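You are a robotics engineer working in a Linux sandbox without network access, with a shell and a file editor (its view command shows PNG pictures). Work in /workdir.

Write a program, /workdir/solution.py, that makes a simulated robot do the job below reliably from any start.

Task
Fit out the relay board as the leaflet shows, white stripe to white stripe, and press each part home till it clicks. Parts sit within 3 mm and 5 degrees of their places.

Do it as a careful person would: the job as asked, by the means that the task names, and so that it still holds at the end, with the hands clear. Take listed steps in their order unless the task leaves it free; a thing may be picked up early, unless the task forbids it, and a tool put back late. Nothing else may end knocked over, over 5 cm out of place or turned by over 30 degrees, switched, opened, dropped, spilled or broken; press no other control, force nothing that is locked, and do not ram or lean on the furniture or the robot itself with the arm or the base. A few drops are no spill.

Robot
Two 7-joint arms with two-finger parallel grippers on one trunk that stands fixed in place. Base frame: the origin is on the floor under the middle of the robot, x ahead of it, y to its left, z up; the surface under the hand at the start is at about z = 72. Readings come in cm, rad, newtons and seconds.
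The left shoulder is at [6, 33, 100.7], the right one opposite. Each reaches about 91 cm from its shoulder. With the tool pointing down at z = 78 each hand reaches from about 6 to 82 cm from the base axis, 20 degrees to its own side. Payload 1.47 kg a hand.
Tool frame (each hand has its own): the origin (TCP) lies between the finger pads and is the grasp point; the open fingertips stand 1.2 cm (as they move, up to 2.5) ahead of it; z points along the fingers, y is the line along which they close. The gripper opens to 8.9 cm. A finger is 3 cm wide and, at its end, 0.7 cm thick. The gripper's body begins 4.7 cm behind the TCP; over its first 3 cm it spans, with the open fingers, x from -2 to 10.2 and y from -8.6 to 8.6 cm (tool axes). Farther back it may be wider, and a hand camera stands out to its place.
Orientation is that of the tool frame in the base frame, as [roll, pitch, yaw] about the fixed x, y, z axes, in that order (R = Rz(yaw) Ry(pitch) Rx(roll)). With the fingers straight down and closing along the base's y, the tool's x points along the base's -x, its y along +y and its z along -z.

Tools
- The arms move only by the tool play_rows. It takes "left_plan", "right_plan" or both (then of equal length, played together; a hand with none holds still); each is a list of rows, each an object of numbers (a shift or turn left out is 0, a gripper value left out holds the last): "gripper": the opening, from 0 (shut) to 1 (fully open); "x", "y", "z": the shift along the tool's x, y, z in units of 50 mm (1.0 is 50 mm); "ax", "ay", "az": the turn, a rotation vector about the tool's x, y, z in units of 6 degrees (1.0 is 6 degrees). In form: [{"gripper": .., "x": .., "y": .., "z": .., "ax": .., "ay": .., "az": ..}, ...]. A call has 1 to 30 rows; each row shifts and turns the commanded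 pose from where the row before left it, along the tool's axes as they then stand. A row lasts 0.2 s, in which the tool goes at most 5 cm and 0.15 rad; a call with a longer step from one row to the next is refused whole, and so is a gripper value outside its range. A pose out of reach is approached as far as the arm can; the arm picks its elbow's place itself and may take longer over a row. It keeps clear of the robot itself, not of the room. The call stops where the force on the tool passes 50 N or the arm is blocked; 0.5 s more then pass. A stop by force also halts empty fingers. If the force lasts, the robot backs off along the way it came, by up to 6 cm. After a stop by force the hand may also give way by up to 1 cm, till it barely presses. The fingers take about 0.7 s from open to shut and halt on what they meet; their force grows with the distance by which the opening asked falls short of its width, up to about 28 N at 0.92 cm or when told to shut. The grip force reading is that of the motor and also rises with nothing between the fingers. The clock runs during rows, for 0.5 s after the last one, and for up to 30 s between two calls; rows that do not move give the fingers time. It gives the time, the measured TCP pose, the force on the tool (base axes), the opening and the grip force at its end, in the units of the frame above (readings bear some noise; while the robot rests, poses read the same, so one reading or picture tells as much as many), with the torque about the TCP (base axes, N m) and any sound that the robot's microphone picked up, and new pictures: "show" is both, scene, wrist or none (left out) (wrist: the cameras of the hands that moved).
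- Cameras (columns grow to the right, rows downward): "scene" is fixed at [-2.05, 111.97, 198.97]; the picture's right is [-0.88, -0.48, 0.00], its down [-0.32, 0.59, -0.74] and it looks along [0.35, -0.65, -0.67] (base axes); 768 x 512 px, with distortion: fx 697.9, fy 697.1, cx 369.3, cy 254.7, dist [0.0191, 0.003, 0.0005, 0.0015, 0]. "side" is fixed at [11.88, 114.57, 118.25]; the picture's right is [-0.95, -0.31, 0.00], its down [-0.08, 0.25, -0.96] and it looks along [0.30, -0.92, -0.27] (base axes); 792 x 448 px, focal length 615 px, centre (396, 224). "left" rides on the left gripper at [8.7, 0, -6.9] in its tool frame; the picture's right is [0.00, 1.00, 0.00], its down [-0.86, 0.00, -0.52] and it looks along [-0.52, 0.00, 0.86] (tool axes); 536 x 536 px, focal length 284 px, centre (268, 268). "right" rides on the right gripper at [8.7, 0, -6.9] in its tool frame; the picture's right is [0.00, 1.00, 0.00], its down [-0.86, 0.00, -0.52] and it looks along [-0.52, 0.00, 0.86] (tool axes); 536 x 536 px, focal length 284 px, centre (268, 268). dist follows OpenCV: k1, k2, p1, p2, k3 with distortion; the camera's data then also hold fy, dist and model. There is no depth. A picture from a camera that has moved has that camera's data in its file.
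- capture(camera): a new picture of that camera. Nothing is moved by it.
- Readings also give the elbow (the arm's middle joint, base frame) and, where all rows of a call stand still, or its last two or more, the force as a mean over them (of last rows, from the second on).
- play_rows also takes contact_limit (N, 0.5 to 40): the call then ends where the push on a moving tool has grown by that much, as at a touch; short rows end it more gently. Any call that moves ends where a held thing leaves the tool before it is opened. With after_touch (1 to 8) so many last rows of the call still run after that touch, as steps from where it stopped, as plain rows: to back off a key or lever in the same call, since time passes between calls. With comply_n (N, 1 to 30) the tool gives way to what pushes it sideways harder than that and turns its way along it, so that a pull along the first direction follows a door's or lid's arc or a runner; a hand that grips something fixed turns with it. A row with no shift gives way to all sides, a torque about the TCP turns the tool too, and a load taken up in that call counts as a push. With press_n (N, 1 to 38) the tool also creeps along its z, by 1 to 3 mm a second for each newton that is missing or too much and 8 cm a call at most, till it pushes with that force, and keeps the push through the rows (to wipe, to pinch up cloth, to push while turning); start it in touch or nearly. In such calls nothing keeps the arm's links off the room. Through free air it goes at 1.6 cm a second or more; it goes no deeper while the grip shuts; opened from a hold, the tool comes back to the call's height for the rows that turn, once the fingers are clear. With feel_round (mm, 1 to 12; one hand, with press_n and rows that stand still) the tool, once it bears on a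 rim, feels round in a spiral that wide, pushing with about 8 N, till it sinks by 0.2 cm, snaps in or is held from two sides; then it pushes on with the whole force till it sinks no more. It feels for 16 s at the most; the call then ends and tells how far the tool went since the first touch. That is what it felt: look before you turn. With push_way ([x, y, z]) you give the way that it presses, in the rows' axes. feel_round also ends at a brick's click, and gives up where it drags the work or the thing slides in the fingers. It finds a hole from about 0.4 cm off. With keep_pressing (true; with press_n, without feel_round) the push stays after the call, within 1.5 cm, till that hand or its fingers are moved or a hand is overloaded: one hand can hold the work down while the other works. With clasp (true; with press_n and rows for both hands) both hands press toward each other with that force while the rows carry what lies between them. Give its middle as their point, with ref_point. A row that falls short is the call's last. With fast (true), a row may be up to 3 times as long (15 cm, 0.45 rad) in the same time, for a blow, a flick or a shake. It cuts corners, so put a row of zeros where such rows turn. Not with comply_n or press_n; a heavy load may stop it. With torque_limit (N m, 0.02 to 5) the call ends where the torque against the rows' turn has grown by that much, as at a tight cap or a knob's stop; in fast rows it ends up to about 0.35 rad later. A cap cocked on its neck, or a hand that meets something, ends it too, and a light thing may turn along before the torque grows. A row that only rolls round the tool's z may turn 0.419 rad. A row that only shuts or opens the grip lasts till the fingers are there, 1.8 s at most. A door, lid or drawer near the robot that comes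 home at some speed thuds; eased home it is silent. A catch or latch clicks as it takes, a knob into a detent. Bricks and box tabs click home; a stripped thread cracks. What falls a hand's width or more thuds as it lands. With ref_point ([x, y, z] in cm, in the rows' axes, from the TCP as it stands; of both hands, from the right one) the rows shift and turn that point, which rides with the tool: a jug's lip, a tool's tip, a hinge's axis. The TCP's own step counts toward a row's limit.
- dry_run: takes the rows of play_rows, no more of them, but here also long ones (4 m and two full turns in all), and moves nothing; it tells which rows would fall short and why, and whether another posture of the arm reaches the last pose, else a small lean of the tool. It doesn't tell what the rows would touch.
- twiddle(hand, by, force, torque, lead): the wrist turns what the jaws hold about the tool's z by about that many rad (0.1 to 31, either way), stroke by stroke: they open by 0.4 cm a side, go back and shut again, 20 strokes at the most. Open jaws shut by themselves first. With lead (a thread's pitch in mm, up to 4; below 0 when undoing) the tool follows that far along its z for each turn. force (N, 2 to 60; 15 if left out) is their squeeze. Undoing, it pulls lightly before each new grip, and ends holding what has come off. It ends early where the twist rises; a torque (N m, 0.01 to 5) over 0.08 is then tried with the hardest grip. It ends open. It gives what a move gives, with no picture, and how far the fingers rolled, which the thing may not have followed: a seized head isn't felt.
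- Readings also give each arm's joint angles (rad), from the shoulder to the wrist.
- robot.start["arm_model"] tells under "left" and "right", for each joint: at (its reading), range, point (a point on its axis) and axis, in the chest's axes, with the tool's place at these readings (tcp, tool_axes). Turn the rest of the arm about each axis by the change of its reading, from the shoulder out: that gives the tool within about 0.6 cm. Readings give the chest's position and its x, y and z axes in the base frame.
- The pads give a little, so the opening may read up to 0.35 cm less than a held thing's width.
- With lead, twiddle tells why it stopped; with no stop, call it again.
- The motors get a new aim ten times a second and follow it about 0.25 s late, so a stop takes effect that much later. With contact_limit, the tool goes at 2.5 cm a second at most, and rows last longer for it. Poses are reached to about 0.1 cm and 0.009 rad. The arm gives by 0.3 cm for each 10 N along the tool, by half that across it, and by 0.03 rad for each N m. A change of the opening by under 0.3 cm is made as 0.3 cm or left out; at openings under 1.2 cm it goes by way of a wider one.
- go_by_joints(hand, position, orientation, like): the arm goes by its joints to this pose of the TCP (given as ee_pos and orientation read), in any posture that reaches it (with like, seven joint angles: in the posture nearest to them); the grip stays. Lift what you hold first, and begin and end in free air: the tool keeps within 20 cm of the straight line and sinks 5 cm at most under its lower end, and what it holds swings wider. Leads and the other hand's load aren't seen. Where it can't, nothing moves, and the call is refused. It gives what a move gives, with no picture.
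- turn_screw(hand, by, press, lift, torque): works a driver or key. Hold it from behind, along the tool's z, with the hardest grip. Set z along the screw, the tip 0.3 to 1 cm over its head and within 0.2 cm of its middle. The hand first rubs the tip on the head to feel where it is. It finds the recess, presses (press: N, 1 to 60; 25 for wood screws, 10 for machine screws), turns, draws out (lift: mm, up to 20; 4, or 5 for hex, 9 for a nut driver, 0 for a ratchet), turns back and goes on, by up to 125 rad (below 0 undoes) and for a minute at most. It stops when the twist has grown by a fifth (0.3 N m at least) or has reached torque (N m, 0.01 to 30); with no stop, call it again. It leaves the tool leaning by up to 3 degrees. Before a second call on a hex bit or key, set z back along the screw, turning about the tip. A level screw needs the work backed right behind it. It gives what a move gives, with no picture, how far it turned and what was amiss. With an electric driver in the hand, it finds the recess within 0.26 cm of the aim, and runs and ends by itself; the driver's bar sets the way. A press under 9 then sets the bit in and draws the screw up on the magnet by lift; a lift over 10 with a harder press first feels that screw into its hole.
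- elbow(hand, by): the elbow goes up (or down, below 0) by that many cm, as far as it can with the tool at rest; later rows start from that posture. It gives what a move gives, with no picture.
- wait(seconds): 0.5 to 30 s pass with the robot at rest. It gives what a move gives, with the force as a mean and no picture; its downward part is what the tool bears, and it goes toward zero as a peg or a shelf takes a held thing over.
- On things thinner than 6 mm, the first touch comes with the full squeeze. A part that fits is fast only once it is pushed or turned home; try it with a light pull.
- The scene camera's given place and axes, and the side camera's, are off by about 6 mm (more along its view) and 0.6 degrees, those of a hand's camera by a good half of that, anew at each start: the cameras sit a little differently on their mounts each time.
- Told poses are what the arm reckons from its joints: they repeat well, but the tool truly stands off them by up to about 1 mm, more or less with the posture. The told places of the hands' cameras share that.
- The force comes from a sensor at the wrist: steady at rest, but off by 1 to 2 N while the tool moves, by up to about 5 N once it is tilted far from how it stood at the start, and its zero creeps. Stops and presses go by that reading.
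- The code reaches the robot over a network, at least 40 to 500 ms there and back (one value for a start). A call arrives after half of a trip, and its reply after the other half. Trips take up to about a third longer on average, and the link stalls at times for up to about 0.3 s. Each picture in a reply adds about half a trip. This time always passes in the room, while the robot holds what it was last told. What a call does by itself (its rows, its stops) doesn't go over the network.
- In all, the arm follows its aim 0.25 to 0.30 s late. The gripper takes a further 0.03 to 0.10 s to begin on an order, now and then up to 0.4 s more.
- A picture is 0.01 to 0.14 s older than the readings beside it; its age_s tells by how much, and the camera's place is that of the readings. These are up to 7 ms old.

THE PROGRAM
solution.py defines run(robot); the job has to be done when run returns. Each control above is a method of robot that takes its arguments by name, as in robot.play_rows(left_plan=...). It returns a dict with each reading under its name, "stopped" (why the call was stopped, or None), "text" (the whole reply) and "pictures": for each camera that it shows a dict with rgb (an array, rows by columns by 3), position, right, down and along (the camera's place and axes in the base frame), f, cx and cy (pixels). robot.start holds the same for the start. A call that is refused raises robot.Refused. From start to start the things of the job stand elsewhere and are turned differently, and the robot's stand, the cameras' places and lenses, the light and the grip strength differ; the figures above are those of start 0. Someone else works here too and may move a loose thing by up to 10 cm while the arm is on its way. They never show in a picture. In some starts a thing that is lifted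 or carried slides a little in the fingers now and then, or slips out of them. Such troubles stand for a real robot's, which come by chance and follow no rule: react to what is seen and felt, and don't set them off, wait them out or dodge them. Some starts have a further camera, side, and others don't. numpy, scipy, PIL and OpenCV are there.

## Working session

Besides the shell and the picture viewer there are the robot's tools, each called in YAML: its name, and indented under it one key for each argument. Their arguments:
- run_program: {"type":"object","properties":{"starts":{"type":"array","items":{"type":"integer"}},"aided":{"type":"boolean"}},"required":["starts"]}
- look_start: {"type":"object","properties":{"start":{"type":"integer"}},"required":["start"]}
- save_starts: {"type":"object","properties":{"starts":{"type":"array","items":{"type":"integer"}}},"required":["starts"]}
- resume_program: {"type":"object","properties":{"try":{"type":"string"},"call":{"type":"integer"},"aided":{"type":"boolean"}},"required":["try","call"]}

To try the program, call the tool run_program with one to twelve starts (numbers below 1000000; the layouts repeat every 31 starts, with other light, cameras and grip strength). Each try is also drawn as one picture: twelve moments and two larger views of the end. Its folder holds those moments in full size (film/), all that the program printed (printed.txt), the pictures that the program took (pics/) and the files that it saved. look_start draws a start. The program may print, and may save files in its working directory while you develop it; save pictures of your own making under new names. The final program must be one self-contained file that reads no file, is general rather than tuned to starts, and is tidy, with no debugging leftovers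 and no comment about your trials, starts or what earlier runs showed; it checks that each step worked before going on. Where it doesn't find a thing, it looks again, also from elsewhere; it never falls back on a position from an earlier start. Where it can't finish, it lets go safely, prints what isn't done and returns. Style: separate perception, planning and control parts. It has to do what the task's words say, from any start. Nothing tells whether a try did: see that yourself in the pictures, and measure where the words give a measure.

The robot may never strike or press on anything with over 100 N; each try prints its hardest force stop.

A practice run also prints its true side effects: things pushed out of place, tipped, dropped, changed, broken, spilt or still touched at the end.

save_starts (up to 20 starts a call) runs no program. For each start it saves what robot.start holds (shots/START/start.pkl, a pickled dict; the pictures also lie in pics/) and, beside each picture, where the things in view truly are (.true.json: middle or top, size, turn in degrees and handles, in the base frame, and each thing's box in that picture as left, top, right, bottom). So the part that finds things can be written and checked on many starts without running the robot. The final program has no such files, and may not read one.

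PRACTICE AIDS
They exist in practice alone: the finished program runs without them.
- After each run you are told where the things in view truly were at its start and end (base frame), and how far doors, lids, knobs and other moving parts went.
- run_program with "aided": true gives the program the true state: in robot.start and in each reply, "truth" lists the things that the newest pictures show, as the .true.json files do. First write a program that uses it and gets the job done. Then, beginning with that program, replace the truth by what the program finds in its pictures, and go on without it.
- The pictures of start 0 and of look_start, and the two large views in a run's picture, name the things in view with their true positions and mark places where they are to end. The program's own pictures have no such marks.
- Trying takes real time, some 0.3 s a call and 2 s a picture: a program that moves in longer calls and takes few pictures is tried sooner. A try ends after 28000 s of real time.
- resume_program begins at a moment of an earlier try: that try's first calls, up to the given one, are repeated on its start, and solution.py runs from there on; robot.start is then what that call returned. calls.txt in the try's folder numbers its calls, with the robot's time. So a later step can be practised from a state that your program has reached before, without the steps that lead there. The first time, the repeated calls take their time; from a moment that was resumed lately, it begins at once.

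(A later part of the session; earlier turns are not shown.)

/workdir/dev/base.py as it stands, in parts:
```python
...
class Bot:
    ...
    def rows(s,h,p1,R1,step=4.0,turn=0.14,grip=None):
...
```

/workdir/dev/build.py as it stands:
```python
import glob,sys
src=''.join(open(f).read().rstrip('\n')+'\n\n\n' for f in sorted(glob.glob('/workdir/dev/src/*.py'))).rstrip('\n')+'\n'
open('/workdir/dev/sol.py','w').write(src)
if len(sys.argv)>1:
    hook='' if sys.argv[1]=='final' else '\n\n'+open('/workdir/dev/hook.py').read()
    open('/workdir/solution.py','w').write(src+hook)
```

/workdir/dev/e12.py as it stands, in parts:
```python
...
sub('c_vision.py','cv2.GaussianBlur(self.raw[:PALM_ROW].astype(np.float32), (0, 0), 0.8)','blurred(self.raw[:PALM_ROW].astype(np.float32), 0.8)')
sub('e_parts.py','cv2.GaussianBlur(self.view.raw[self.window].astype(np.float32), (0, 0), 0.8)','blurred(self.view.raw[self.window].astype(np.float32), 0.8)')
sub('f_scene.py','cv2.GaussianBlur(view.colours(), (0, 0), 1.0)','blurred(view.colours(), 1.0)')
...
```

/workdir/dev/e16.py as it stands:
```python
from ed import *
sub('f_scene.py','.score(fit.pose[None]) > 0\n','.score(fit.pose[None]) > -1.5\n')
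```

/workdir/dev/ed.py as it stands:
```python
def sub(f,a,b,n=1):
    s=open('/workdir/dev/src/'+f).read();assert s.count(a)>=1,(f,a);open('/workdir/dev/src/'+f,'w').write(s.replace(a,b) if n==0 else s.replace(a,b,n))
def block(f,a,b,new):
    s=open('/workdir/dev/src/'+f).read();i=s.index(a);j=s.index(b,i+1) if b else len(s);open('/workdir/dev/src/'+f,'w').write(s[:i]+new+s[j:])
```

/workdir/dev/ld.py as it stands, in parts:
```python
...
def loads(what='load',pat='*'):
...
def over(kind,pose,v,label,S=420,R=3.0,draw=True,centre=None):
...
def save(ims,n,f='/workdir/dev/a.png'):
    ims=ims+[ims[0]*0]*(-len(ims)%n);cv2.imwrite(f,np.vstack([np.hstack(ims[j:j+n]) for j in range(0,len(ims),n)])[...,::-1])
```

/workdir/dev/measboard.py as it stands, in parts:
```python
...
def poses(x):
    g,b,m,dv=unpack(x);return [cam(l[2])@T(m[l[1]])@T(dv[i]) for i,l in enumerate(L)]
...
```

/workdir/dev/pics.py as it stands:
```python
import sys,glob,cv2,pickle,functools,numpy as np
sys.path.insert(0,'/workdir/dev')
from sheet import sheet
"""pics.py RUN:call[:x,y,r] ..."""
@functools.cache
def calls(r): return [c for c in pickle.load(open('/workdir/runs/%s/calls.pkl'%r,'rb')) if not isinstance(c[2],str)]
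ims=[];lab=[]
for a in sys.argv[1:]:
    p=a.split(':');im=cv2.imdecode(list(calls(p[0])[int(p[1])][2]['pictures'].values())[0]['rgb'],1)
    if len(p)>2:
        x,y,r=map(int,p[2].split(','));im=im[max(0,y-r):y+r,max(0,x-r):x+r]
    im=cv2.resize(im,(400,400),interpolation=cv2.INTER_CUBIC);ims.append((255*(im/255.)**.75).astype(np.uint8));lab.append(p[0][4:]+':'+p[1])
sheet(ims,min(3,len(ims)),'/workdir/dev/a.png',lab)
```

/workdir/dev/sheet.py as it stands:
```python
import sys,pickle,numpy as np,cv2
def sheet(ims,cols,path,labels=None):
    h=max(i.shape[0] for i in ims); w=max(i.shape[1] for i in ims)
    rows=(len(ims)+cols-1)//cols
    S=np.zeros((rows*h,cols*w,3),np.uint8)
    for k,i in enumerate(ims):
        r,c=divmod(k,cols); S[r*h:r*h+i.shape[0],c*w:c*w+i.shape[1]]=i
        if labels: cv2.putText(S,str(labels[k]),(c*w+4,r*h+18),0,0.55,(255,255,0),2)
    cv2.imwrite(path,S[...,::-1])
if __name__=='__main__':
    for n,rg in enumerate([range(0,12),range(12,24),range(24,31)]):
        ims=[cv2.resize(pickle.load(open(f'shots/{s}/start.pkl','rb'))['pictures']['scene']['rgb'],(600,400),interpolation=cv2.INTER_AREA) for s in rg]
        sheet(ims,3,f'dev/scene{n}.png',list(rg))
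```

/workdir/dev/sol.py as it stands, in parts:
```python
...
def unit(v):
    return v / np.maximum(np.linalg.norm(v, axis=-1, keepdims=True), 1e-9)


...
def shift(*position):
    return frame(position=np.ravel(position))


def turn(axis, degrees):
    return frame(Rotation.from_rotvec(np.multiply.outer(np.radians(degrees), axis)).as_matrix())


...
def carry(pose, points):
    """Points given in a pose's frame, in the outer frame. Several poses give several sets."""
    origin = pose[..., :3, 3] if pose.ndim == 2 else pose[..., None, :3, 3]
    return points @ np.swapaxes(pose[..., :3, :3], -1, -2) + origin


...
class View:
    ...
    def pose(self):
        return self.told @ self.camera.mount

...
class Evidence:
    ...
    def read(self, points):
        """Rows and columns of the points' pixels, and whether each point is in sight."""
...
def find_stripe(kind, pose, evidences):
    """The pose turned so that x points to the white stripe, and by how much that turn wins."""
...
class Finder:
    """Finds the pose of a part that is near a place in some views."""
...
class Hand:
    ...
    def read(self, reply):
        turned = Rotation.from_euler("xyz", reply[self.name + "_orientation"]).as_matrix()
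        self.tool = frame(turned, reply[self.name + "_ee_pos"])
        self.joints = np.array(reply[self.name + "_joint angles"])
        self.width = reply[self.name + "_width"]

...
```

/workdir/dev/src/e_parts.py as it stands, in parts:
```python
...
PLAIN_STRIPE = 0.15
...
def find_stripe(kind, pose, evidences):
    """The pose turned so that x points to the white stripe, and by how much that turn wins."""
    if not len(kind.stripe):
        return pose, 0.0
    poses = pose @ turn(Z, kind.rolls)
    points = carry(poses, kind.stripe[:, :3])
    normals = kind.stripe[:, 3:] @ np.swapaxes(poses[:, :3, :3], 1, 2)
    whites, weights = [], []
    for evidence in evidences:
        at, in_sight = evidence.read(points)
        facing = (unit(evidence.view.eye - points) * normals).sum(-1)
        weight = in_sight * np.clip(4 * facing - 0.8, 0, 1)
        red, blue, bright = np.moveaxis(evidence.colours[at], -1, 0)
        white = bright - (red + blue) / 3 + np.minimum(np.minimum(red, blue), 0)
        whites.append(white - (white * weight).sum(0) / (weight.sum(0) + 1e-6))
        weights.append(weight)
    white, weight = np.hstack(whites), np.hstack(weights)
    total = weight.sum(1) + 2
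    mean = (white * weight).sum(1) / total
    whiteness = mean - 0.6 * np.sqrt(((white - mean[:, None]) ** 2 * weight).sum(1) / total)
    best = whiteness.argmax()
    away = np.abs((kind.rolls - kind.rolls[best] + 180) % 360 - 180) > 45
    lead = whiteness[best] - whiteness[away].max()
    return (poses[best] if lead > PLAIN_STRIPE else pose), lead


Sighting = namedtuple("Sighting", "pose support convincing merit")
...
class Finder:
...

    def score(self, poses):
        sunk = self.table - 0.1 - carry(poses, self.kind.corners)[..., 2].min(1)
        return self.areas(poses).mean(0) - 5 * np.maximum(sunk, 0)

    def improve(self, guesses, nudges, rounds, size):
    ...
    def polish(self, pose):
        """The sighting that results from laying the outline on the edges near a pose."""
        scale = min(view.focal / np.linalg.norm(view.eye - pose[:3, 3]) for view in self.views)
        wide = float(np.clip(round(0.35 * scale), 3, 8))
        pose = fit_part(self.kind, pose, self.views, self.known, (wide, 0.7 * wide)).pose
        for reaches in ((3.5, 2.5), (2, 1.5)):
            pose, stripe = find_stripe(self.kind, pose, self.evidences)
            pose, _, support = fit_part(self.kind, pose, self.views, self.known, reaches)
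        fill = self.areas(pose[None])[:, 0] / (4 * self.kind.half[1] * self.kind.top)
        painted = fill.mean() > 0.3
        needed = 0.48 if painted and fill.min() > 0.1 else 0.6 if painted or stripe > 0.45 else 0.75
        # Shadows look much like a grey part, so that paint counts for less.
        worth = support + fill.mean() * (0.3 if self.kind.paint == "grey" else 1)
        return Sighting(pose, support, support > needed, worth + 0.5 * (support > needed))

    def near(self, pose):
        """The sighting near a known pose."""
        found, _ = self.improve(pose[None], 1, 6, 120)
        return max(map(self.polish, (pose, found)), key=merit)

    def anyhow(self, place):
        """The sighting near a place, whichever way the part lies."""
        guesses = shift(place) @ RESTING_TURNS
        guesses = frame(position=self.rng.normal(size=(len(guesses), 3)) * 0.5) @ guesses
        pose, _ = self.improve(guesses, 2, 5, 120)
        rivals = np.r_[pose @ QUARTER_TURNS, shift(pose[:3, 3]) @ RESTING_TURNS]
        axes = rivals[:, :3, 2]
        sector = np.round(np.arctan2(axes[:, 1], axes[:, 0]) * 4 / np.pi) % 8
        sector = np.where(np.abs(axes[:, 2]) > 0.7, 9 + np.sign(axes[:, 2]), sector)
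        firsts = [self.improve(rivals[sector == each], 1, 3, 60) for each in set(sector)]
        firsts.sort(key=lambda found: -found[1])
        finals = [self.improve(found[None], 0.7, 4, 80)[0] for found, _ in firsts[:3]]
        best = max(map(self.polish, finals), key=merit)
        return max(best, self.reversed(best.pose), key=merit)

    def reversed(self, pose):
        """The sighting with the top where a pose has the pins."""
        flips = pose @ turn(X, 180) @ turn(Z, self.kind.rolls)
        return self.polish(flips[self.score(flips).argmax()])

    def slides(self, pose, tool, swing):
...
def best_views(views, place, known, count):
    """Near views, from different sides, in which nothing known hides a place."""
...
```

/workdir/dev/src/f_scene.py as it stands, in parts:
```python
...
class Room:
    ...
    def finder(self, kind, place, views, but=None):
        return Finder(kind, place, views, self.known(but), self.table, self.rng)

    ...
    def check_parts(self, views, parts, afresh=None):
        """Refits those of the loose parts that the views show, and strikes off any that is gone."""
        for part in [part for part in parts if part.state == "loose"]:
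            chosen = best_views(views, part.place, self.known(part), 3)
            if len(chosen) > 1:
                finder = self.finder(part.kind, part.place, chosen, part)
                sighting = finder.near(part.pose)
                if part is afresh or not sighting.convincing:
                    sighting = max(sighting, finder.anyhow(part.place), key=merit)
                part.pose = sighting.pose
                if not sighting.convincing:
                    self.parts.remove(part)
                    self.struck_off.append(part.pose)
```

```bash
cd /workdir/dev; cat grab.py ld.py; ls loads | wc -l; python pics.py 027_start6202:312:268,250,70 027_start6202:314:268,250,70 027_start6202:324:268,330,110
```

```text
"""Collects the inputs of every sight_load, inspection and looks_home of some runs into loads/RUN.pkl (plain data)."""
import sys,os,pickle,numpy as np
from replay import replay
os.makedirs('loads',exist_ok=True)
for run in sys.argv[1:]:
    out=[]
    def patch(m):
        def rec(what,room,part,pose,views,**k):
            tn=m._TN[part.kind.name];T=[t for t in m._Dev.truth if t['name']==tn]
            t=min(T,key=lambda t:np.linalg.norm(t['centre']-pose[:3,3])) if T else None
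            out.append(dict(what=what,run=run,n=m._Dev.n,kind=part.kind.name,expected=pose,truth=t,table=room.table,board=room.board,
                known=[tuple(b) for b in room.known(part)],
                views=[dict(hand=v.hand,raw=v.raw,tool=v.tool,told=v.told,focal=v.focal,centre=v.centre,size=v.size,hands=[tuple(b) for b in v.hands],mount=v.camera.mount,tint=v.camera.tint) for v in views],**k))
        f=m.Job.sight_load
        def g(self,hand,views,*a,**k):
            rec('load',self.room,hand.load.part,hand.load_pose,views,tool=hand.tool,width=hand.width)
            r=f(self,hand,views,*a,**k); out[-1]['result']=hand.load_pose; return r
        m.Job.sight_load=g
        c=m.Room.check_parts
        def h(self,views,parts,afresh=None):
            if afresh: rec('inspect',self,afresh,afresh.pose,views)
            c(self,views,parts,afresh)
            if afresh: out[-1]['result']=afresh.pose
        m.Room.check_parts=h
        if hasattr(m.Room,'looks_home'):
            l=m.Room.looks_home
            def lh(self,part,socket,views):
                if len(views)==1: rec('home',self,part,part.pose,views,socket=socket)
                return l(self,part,socket,views)
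            m.Room.looks_home=lh
    replay(run,patch=patch)
    pickle.dump(out,open('loads/%s.pkl'%run,'wb'));print(run,len(out))
import pickle,glob,numpy as np,cv2,importlib
import sol as m
np.set_printoptions(precision=2,suppress=True,linewidth=200)
def loads(what='load',pat='*'):
    for f in sorted(glob.glob('/workdir/dev/loads/%s.pkl'%pat)):
        for L in pickle.load(open(f,'rb')):
            if L['what']!=what: continue
            vs=[]
            for d in L['views']:
                v=m.View.__new__(m.View);v.camera=m.Camera();v.camera.mount,v.camera.tint=d['mount'],d['tint']
                for k in 'hand raw tool told focal centre size'.split(): setattr(v,k,d[k])
                v.hands=[m.Box(*b) for b in d['hands']];vs.append(v)
            L['views']=vs;L['kind']=m.KINDS[L['kind']];L['known']=[m.Box(*b) for b in L['known']]
            yield L
def over(kind,pose,v,label,S=420,R=3.0,draw=True,centre=None):
    c=v.project(pose[:3,3] if centre is None else centre);r=R*v.focal/np.linalg.norm(v.eye-pose[:3,3]);k=S/(2*r)
    M=np.array([[k,0,S/2-k*c[0]],[0,k,S/2-k*c[1]]]);im=cv2.warpAffine(v.raw,M,(S,S),flags=cv2.INTER_CUBIC)
    im=(255*(im/255.)**.65).astype(np.uint8)
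    if draw:
        o=m.visible_outline(kind,pose,v,[]);p=v.project(m.carry(pose,o[:,:3]))
        for u,sg in zip(p,o[:,6]):
            u=((u-c)*k+S/2).round().astype(int)
            if (u>=0).all() and (u<S-1).all(): im[u[1]:u[1]+2,u[0]:u[0]+2]=(255,0,255) if sg else (255,255,0)
    cv2.putText(im,label,(2,14),0,0.5,(255,255,0),1);return im
def save(ims,n,f='/workdir/dev/a.png'):
    ims=ims+[ims[0]*0]*(-len(ims)%n);cv2.imwrite(f,np.vstack([np.hstack(ims[j:j+n]) for j in range(0,len(ims),n)])[...,::-1])
33
```

View /workdir/dev/a.png

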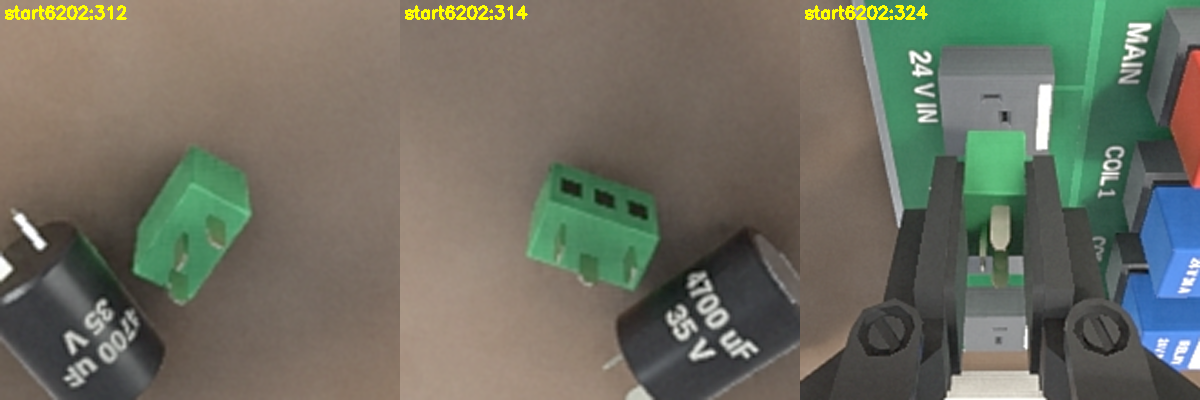

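```bash
cd /workdir/dev; (timeout 570 python grab.py 027_start6202 027_start6213 | tail -1) & (timeout 570 python grab.py 027_start6209 027_start6210| tail -1); wait; ls loads | tail -5
```

```text
027_start6213 39
027_start6210 42
022_start51.pkl
027_start6202.pkl
027_start6209.pkl
027_start6210.pkl
027_start6213.pkl
```

```bash
cd /workdir/dev; (timeout 570 python grab.py 027_start6222 | tail -1) & (timeout 570 python grab.py 027_start6224| tail -1); wait; cat > t30.py <<'EOF'
from ld import *
rng=np.random.default_rng(0);rows=[]
for L in loads('inspect'):
    k=L['kind'];p=L.get('result');t=L['truth']
    if p is None or t is None or len(L['views'])<2: continue
    err=np.linalg.norm(m.carry(p,np.array([0,0,-.55]))-t['centre']);tilt=np.degrees(np.arccos(p[2,2]))
    if err>2.5: continue
    sunk=L['table']-m.carry(p,k.corners)[:,2].min()
    F=m.Finder(k,p[:3,3],L['views'],L['known'],L['table'],rng);_,lead=m.find_stripe(k,p,F.evidences)
    w=0
    if len(k.stripe):
        pts=m.carry(p,k.stripe[:,:3]);n=k.stripe[:,3:]@p[:3,:3].T
        w=sum((e.read(pts)[1]*np.clip(4*(m.unit(e.view.eye-pts)*n).sum(-1)-.8,0,1)).mean() for e in F.evidences)
    ok=abs(tilt-t['tilt'])<20 and err<.5
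    rows.append((ok,sunk,w,lead))
    if (not ok and 'start6202' not in L['run']) or (not ok and L['n']<480) or ok and (sunk>.3 or (w>.5 and lead<.3) or t['tilt']>135): print(L['run'],L['n'],k.name,'ok' if ok else 'BAD','tilt %.0f true %d err %.2f sunk %.2f w %.2f lead %.2f'%(tilt,t['tilt'],err,sunk,w,lead))
print(len(rows))
EOF
python t30.py
```

```text
027_start6224 40
027_start6222 45
016_start15 350 capacitor ok tilt 179 true 180 err 0.04 sunk 0.07 w 0.37 lead 0.95
017_start1 293 fuse BAD tilt 170 true 146 err 0.51 sunk -1.41 w 0.00 lead 0.00
017_start1 303 fuse ok tilt 163 true 146 err 0.43 sunk -1.65 w 0.00 lead 0.00
017_start1 307 fuse ok tilt 145 true 146 err 0.06 sunk -1.19 w 0.00 lead 0.00
020_start16 256 capacitor BAD tilt 91 true 90 err 0.97 sunk 0.10 w 0.35 lead 0.39
021_start25 250 capacitor ok tilt 91 true 90 err 0.12 sunk -0.01 w 1.38 lead 0.09
021_start25 317 capacitor ok tilt 89 true 90 err 0.31 sunk 0.25 w 1.11 lead 0.04
021_start28 167 blue relay ok tilt 180 true 180 err 0.13 sunk 0.04 w 0.00 lead 0.00
021_start29 170 terminal block ok tilt 90 true 90 err 0.22 sunk -0.38 w 0.51 lead 0.28
022_start46 309 capacitor ok tilt 88 true 90 err 0.19 sunk 0.13 w 1.49 lead 0.07
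022_start46 327 capacitor ok tilt 90 true 90 err 0.16 sunk 0.10 w 1.82 lead 0.17
027_start6202 314 terminal block BAD tilt 2 true 180 err 1.14 sunk 1.14 w 2.00 lead 0.00
027_start6202 334 terminal block BAD tilt 1 true 180 err 1.08 sunk 1.09 w 2.00 lead 0.02
027_start6202 354 terminal block BAD tilt 2 true 180 err 1.13 sunk 1.14 w 2.00 lead 0.05
027_start6202 378 terminal block BAD tilt 1 true 180 err 1.12 sunk -1.57 w 2.00 lead 0.14
027_start6202 391 terminal block BAD tilt 1 true 180 err 1.13 sunk -1.56 w 2.00 lead 0.06
027_start6202 414 terminal block BAD tilt 1 true 180 err 1.10 sunk -1.59 w 2.00 lead 0.11
027_start6202 428 terminal block BAD tilt 0 true 180 err 1.20 sunk -1.51 w 2.00 lead 0.07
027_start6202 449 terminal block BAD tilt 2 true 180 err 1.07 sunk 1.08 w 2.00 lead 0.04
027_start6202 469 terminal block BAD tilt 1 true 180 err 1.04 sunk 1.04 w 2.00 lead 0.03
027_start6209 536 capacitor ok tilt 91 true 90 err 0.11 sunk 0.12 w 0.95 lead 0.28
027_start6213 263 blue relay ok tilt 179 true 180 err 0.13 sunk 0.09 w 0.00 lead 0.00
027_start6222 90 red relay ok tilt 179 true 180 err 0.06 sunk -1.20 w 0.00 lead 0.00
027_start6222 267 blue relay ok tilt 179 true 180 err 0.17 sunk 0.06 w 0.00 lead 0.00
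027_start6222 351 terminal block ok tilt 89 true 90 err 0.11 sunk 0.10 w 0.52 lead 0.22
411
```

```bash
cd /workdir/dev; cp -r src src_026; cat > e17.py <<'EOF'
from ed import *
f='e_parts.py'
sub(f,'''    """The pose turned so that x points to the white stripe, and by how much that turn wins."""
''','''    """The pose turned so that x points to the white stripe, and how plainly the stripe shows.

    That is below zero where a stripe ought to be in sight and isn't there.
    """
''')
sub(f,'''    return (poses[best] if lead > PLAIN_STRIPE else pose), lead
''','''    due = 0.4 * min(weight.sum(1).min() / len(kind.stripe), 1)
    return (poses[best] if lead > PLAIN_STRIPE else pose), lead - due
''')
sub(f,'''    def score(self, poses):
        sunk = self.table - 0.1 - carry(poses, self.kind.corners)[..., 2].min(1)
        return self.areas(poses).mean(0) - 5 * np.maximum(sunk, 0)
''','''    def sunk(self, poses):
        """How far the part would reach into the table."""
        return np.maximum(0, self.table - 0.1 - carry(poses, self.kind.corners)[..., 2].min(-1))

    def score(self, poses):
        return self.areas(poses).mean(0) - 5 * self.sunk(poses)
''')
sub(f,'''        # Shadows look much like a grey part, so that paint counts for less.
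        worth = support + fill.mean() * (0.3 if self.kind.paint == "grey" else 1)
        return Sighting(pose, support, support > needed, worth + 0.5 * (support > needed))
''','''        doubt = max(0, self.sunk(pose) - 0.3) + 2 * max(0, -stripe)
        convincing = support > needed and doubt < 0.4
        # Shadows look much like a grey part, so that paint counts for less.
        worth = support + fill.mean() * (0.3 if self.kind.paint == "grey" else 1)
        return Sighting(pose, support, convincing, worth - doubt + 0.5 * convincing)
''')
EOF
python e17.py; python build.py; cat > t31.py <<'EOF'
from ld import *
import sys
rng=np.random.default_rng(0);n=0;bad=0
for j,L in enumerate(loads('inspect',sys.argv[1])):
    if j%2!=int(sys.argv[2]): continue
    k=L['kind'];t=L['truth'];e=L['expected']
    if t is None or len(L['views'])<2 or np.linalg.norm(t['centre']-e[:3,3])>2.5: continue
    vs=m.best_views(L['views'],e[:3,3],L['known'],3)
    if len(vs)<2: continue
    F=m.Finder(k,e[:3,3],vs,L['known'],L['table'],rng)
    s=max(F.near(e),F.anyhow(e[:3,3]),key=m.merit);p=s.pose
    err=np.linalg.norm(m.carry(p,np.array([0,0,-.55]))-t['centre']);tilt=np.degrees(np.arccos(p[2,2]))
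    ok=abs(tilt-t['tilt'])<20 and err<.5 and s.convincing;n+=1;bad+=not ok
    if not ok or t['tilt']>135: print(L['run'],L['n'],k.name,'ok' if ok else 'BAD',s.convincing,'sup %.2f merit %.2f tilt %.0f true %d err %.2f'%(s.support,s.merit,tilt,t['tilt'],err))
print(n,bad)
EOF
timeout 570 python t31.py '027*' 0 & timeout 570 python t31.py '027*' 1; wait
```

```text
027_start6202 314 terminal block ok True sup 0.74 merit 2.09 tilt 179 true 180 err 0.09
027_start6202 354 terminal block ok True sup 0.82 merit 2.10 tilt 179 true 180 err 0.09
027_start6202 391 terminal block ok True sup 0.49 merit 1.50 tilt 163 true 180 err 0.07
027_start6202 428 terminal block BAD False sup 0.43 merit 1.11 tilt 101 true 180 err 0.51
027_start6202 469 terminal block ok True sup 0.53 merit 1.78 tilt 179 true 180 err 0.08
027_start6202 512 terminal block BAD True sup 0.57 merit 1.67 tilt 3 true 180 err 0.83
027_start6202 669 terminal block ok True sup 0.73 merit 2.10 tilt 180 true 180 err 0.06
027_start6202 709 terminal block ok True sup 0.51 merit 1.83 tilt 178 true 180 err 0.09
027_start6202 752 terminal block ok True sup 0.56 merit 1.58 tilt 178 true 180 err 0.09
027_start6202 788 terminal block BAD False sup 0.24 merit 0.92 tilt 80 true 180 err 0.76
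027_start6202 824 terminal block BAD False sup 0.32 merit 1.05 tilt 88 true 180 err 0.71
027_start6202 861 terminal block BAD False sup 0.73 merit 0.95 tilt 1 true 180 err 1.12
027_start6222 267 blue relay ok True sup 0.55 merit 1.99 tilt 179 true 180 err 0.17
56 5
027_start6202 334 terminal block ok True sup 0.75 merit 2.09 tilt 179 true 180 err 0.07
027_start6202 378 terminal block BAD False sup 0.32 merit 1.16 tilt 81 true 180 err 0.80
027_start6202 414 terminal block BAD True sup 0.52 merit 1.50 tilt 15 true 180 err 1.14
027_start6202 449 terminal block ok True sup 0.77 merit 2.05 tilt 179 true 180 err 0.06
027_start6202 489 terminal block ok True sup 0.56 merit 1.87 tilt 179 true 180 err 0.05
027_start6202 516 terminal block BAD False sup 0.42 merit 1.07 tilt 69 true 180 err 0.86
027_start6202 649 terminal block ok True sup 0.71 merit 2.03 tilt 180 true 180 err 0.04
027_start6202 689 terminal block ok True sup 0.57 merit 1.88 tilt 179 true 180 err 0.06
027_start6202 729 terminal block ok True sup 0.73 merit 2.08 tilt 179 true 180 err 0.06
027_start6202 765 terminal block BAD False sup 0.31 merit 0.93 tilt 79 true 180 err 1.48
027_start6202 801 terminal block BAD False sup 0.40 merit 0.86 tilt 91 true 180 err 0.56
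027_start6202 837 terminal block BAD False sup 0.45 merit 1.22 tilt 69 true 180 err 1.11
027_start6213 263 blue relay ok True sup 0.55 merit 2.24 tilt 179 true 180 err 0.13
027_start6222 90 red relay ok True sup 0.60 merit 2.10 tilt 180 true 180 err 0.06
57 6
```

```bash
cd /workdir/dev; cat > e18.py <<'EOF'
from ed import *
f='e_parts.py'
sub(f,'''        best = max(map(self.polish, finals), key=merit)
        return max(best, self.reversed(best.pose), key=merit)
''','''        sightings = list(map(self.polish, finals))
        best = max(sightings, key=merit)
        flips = [self.reversed(seen.pose) for seen in sightings if seen.support >= best.support]
        return max(best, *flips, key=merit)
''')
EOF
python e18.py; python build.py; timeout 570 python t31.py '027_start6202' 0 & timeout 570 python t31.py '027_start6202' 1; wait
cat > t32.py <<'EOF'
from ld import *
rng=np.random.default_rng(0);ims=[]
for L in loads('inspect','027_start6202'):
    if L['n'] in (378,414,512,788):
        k=L['kind'];t=L['truth'];c=np.array(t['centre'])-[0,0,.55]
        F=m.Finder(k,c,L['views'],L['known'],L['table'],rng)
        S=[F.polish(m.shift(c)@m.turn(m.Z,t['yaw']+a)@m.turn(m.X,180)) for a in (90,-90)]
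        s=max(S,key=m.merit);print(L['n'],t['centre'],[(round(x.support,2),round(x.merit,2)) for x in S],F.areas(s.pose[None]).ravel())
        ims+=[over(k,s.pose,v,'%d %.2f'%(L['n'],s.support),S=250) for v in L['views'][:2]]
save(ims,4)
EOF
python t32.py
```

```text
027_start6202 334 terminal block ok True sup 0.75 merit 2.09 tilt 179 true 180 err 0.07
027_start6202 378 terminal block BAD False sup 0.40 merit 1.21 tilt 99 true 180 err 0.44
027_start6202 414 terminal block BAD True sup 0.52 merit 1.50 tilt 15 true 180 err 1.14
027_start6202 449 terminal block ok True sup 0.77 merit 2.05 tilt 179 true 180 err 0.06
027_start6202 489 terminal block ok True sup 0.56 merit 1.87 tilt 179 true 180 err 0.05
027_start6202 516 terminal block ok True sup 0.75 merit 1.74 tilt 179 true 180 err 0.08
027_start6202 649 terminal block ok True sup 0.71 merit 2.03 tilt 180 true 180 err 0.04
027_start6202 689 terminal block ok True sup 0.57 merit 1.88 tilt 179 true 180 err 0.06
027_start6202 729 terminal block ok True sup 0.73 merit 2.08 tilt 179 true 180 err 0.06
027_start6202 765 terminal block BAD False sup 0.31 merit 0.93 tilt 79 true 180 err 1.48
027_start6202 801 terminal block BAD False sup 0.38 merit 0.86 tilt 109 true 180 err 0.71
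027_start6202 837 terminal block ok True sup 0.72 merit 1.81 tilt 179 true 180 err 0.14
18 4
027_start6202 314 terminal block ok True sup 0.74 merit 2.09 tilt 179 true 180 err 0.09
027_start6202 354 terminal block ok True sup 0.82 merit 2.10 tilt 179 true 180 err 0.09
027_start6202 391 terminal block ok True sup 0.49 merit 1.50 tilt 163 true 180 err 0.07
027_start6202 428 terminal block ok True sup 0.72 merit 1.90 tilt 179 true 180 err 0.12
027_start6202 469 terminal block ok True sup 0.53 merit 1.78 tilt 179 true 180 err 0.08
027_start6202 512 terminal block BAD True sup 0.57 merit 1.67 tilt 3 true 180 err 0.83
027_start6202 669 terminal block ok True sup 0.73 merit 2.10 tilt 180 true 180 err 0.06
027_start6202 709 terminal block ok True sup 0.51 merit 1.83 tilt 178 true 180 err 0.09
027_start6202 752 terminal block ok True sup 0.56 merit 1.58 tilt 178 true 180 err 0.09
027_start6202 788 terminal block BAD False sup 0.36 merit 0.98 tilt 151 true 180 err 0.55
027_start6202 824 terminal block BAD False sup 0.47 merit 1.10 tilt 176 true 180 err 0.12
027_start6202 861 terminal block BAD False sup 0.42 merit 0.97 tilt 170 true 180 err 0.35
18 4
378 [63.0, 5.0, 76.3] [(np.float64(0.45), np.float64(1.14)), (np.float64(0.69), np.float64(1.85))] [3.98 3.14]
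414 [62.8, 4.5, 76.3] [(np.float64(0.53), np.float64(1.6)), (np.float64(0.76), np.float64(1.83))] [3.94 2.25]
512 [62.6, 4.7, 76.3] [(np.float64(0.56), np.float64(1.63)), (np.float64(0.71), np.float64(1.76))] [3.22 2.75]
788 [63.1, 4.6, 76.3] [(np.float64(0.49), np.float64(1.57)), (np.float64(0.74), np.float64(1.77))] [3.95 1.8 ]
```

View /workdir/dev/a.png

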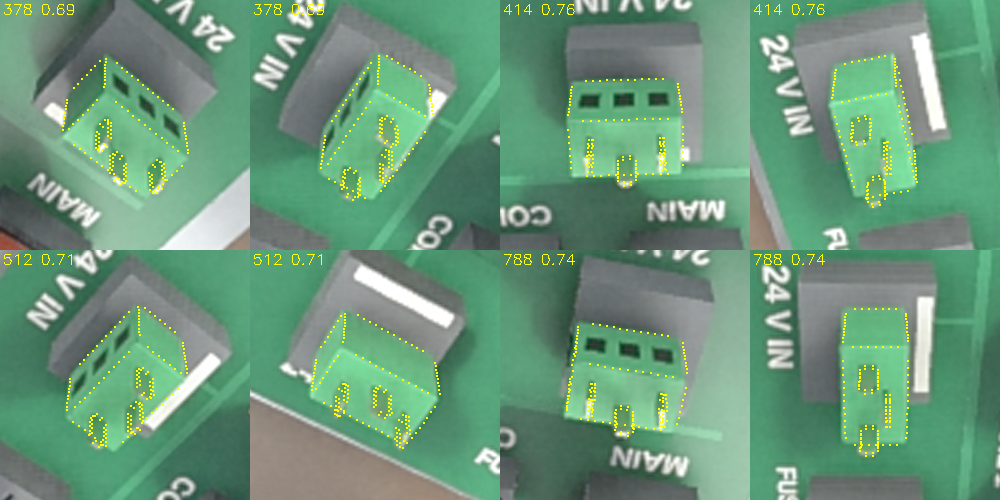

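```bash
cd /workdir/dev; cat > e19.py <<'EOF'
from ed import *
f='e_parts.py'
sub(f,'''    def anyhow(self, place):
        """The sighting near a place, whichever way the part lies."""
''','''    def anyhow(self, place, *earlier):
        """The sighting near a place, whichever way the part lies; earlier ones take part."""
''')
sub(f,'sightings = list(map(self.polish, finals))','sightings = [*earlier, *map(self.polish, finals)]')
sub(f,'''        return self.polish(flips[self.score(flips).argmax()])
''','''        tries = 1 if self.kind.round else len(flips)
        return max(map(self.polish, flips[np.argsort(-self.score(flips))[:tries]]), key=merit)
''')
sub('f_scene.py','sighting = max(sighting, finder.anyhow(part.place), key=merit)','sighting = finder.anyhow(part.place, sighting)')
sub('../t31.py','max(F.near(e),F.anyhow(e[:3,3]),key=m.merit)','F.anyhow(e[:3,3],F.near(e))')
EOF
python e19.py; python build.py; sed -i "s/if not ok or t\['tilt'\]>135:/if not ok:/" t31.py; time (timeout 570 python t31.py '027*' 0 & timeout 570 python t31.py '027*' 1; wait)
```

```text
56 0
027_start6202 414 terminal block BAD True sup 0.52 merit 1.50 tilt 15 true 180 err 1.14
57 1
real	1m3.413s
user	2m4.458s
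sys	0m0.557s
```

```bash
cd /workdir/dev; time (timeout 575 python t31.py '0[12][0-26-9]_start[0-9]*' 0 > g1.txt & timeout 575 python t31.py '0[12][0-26-9]_start[0-9]*' 1 > g2.txt; wait); grep -hv 027_ g1.txt g2.txt; cat t17.py
```

```text
017_start1 303 fuse BAD True sup 0.48 merit 1.86 tilt 121 true 146 err 0.48
205 2
017_start1 293 fuse BAD True sup 0.49 merit 1.74 tilt 7 true 146 err 2.00
022_start46 327 capacitor BAD False sup 0.45 merit 0.66 tilt 90 true 90 err 0.16
206 3
from ld import *
import sys
def err(L,pose):
    t=L['truth'];c=m.carry(pose,np.array([0,0,-.55]))-t['centre'];tool=L['tool'][:3,:3]
    return np.r_[c@tool,np.degrees(np.arccos(min(1,pose[2,2])))-t['tilt']]
E={1:[],2:[]};O={1:[],2:[]};rng=np.random.default_rng(0)
for L in loads('load',sys.argv[1]):
    if L['truth'] is None: continue
    k,e=L['kind'],L['expected']
    p=m.Finder(k,e[:3,3],L['views'],L['known'],L['table'],rng).pinched(e,L['tool'])
    if p is None: print(L['run'],L['n'],k.name,'NONE');continue
    r=err(L,p);o=L.get('result')
    if abs(r[:3]).max()>0.27 or abs(r[3])>3.5 or o is None or m.apart(o,p)[1]>5: print(L['run'],L['n'],k.name,len(L['views']),r,o is not None and err(L,o),o is not None and np.array(m.apart(o,p)))
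    if abs(r[3])<30: E[len(L['views'])].append(r)
    if o is not None and abs(err(L,o)[3])<30: O[len(L['views'])].append(err(L,o))
for n in E: print(n,len(E[n]),np.mean(E[n],0),np.std(E[n],0),'old',np.mean(O[n],0),np.std(O[n],0))
real	3m43.492s
user	7m20.595s
sys	0m1.771s
```

```bash
cd /workdir/dev; ls; ls src; wc -l src/*; cat build.py; cat chaos.py; cat t17.py | head -60
```

```text
__pycache__
a.png
b.png
base.py
board0.pkl
build.py
cal.pkl
chaos.py
col.pkl
e1.py
e10.py
e11.py
e12.py
e13.py
e14.py
e15.py
e16.py
e17.py
e18.py
e19.py
e2.py
e3.py
e4.py
e5.py
e6.py
e7.py
e8.py
e9.py
ed.py
exp.py
exp2.py
f1.pkl
f2.pkl
g1.txt
g2.txt
grab.py
hook.py
inst.pkl
kin.py
kin0.py
lay.py
ld.py
leaf.py
lg.sh
loads
meas.py
measboard.py
measfing.py
measpart.py
measslot.py
off.py
ortho.py
pics.py
prof.py
r1.py
r2.py
replay.py
room.pkl
sb.sh
scene0.png
scene1.png
scene2.png
sheet.py
sol.py
src
src_021
src_026
src_e11
summ.py
t1.py
t10.py
t10b.py
t11.py
t12.py
t13.py
t14.py
t15.py
t16.py
t17.py
t18.py
t19.py
t2.py
t20.py
t21.py
t22.py
t23.py
t24.py
t25.py
t26.py
t27.py
t28.py
t29.py
t3.py
t30.py
t31.py
t32.py
t3b.py
t4.py
t5.py
t6.py
t7.py
t8.py
t9.py
v.py
w0.png
w1.png
a_geometry.py
b_models.py
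c_vision.py
d_room.py
e_parts.py
f_scene.py
g_arm.py
h_plan.py
i_control.py
j_job.py
   182 src/a_geometry.py
   219 src/b_models.py
   174 src/c_vision.py
   166 src/d_room.py
   319 src/e_parts.py
   165 src/f_scene.py
    92 src/g_arm.py
   397 src/h_plan.py
   138 src/i_control.py
   453 src/j_job.py
  2305 total
import glob,sys
src=''.join(open(f).read().rstrip('\n')+'\n\n\n' for f in sorted(glob.glob('/workdir/dev/src/*.py'))).rstrip('\n')+'\n'
open('/workdir/dev/sol.py','w').write(src)
if len(sys.argv)>1:
    hook='' if sys.argv[1]=='final' else '\n\n'+open('/workdir/dev/hook.py').read()
    open('/workdir/solution.py','w').write(src+hook)


_swing0 = Rig.swing
_CH = dict(n=0, rng=None, per={})


def _chaos(self, hand, tool, posture):
    if _CH['rng'] is None:
        _CH['rng'] = np.random.default_rng(int(abs(self.robot.start['left_ee_pos'][1]) * 1000))
    rng = _CH['rng']
    if hand.load and apart(hand.tool, tool)[0] > 3:
        name = hand.load.part.kind.name
        over = tool[0, 3] > 55 and slant(tool) < 25
        if _CH['per'].get(name, 0) < 1 + (name == 'blue relay') and rng.random() < (0.75 if over else 0.15):
            q = hand.joints + rng.uniform(0.55 if over else 0.1, 1) * (posture - hand.joints)
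            if _swing0(self, hand, hand.arm.tool(q), q):
                _CH['per'][name] = _CH['per'].get(name, 0) + 1
                self.grip(hand, hand.width + 1.2); self.play(hand, [{'z': 0.0}] * 2); self.grip(hand, 0)
                raise Setback('chaos drop at %s' % hand.tool[:3, 3].round())
    return _swing0(self, hand, tool, posture)


Rig.swing = _chaos
from ld import *
import sys
def err(L,pose):
    t=L['truth'];c=m.carry(pose,np.array([0,0,-.55]))-t['centre'];tool=L['tool'][:3,:3]
    return np.r_[c@tool,np.degrees(np.arccos(min(1,pose[2,2])))-t['tilt']]
E={1:[],2:[]};O={1:[],2:[]};rng=np.random.default_rng(0)
for L in loads('load',sys.argv[1]):
    if L['truth'] is None: continue
    k,e=L['kind'],L['expected']
    p=m.Finder(k,e[:3,3],L['views'],L['known'],L['table'],rng).pinched(e,L['tool'])
    if p is None: print(L['run'],L['n'],k.name,'NONE');continue
    r=err(L,p);o=L.get('result')
    if abs(r[:3]).max()>0.27 or abs(r[3])>3.5 or o is None or m.apart(o,p)[1]>5: print(L['run'],L['n'],k.name,len(L['views']),r,o is not None and err(L,o),o is not None and np.array(m.apart(o,p)))
    if abs(r[3])<30: E[len(L['views'])].append(r)
    if o is not None and abs(err(L,o)[3])<30: O[len(L['views'])].append(err(L,o))
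for n in E: print(n,len(E[n]),np.mean(E[n],0),np.std(E[n],0),'old',np.mean(O[n],0),np.std(O[n],0))
```

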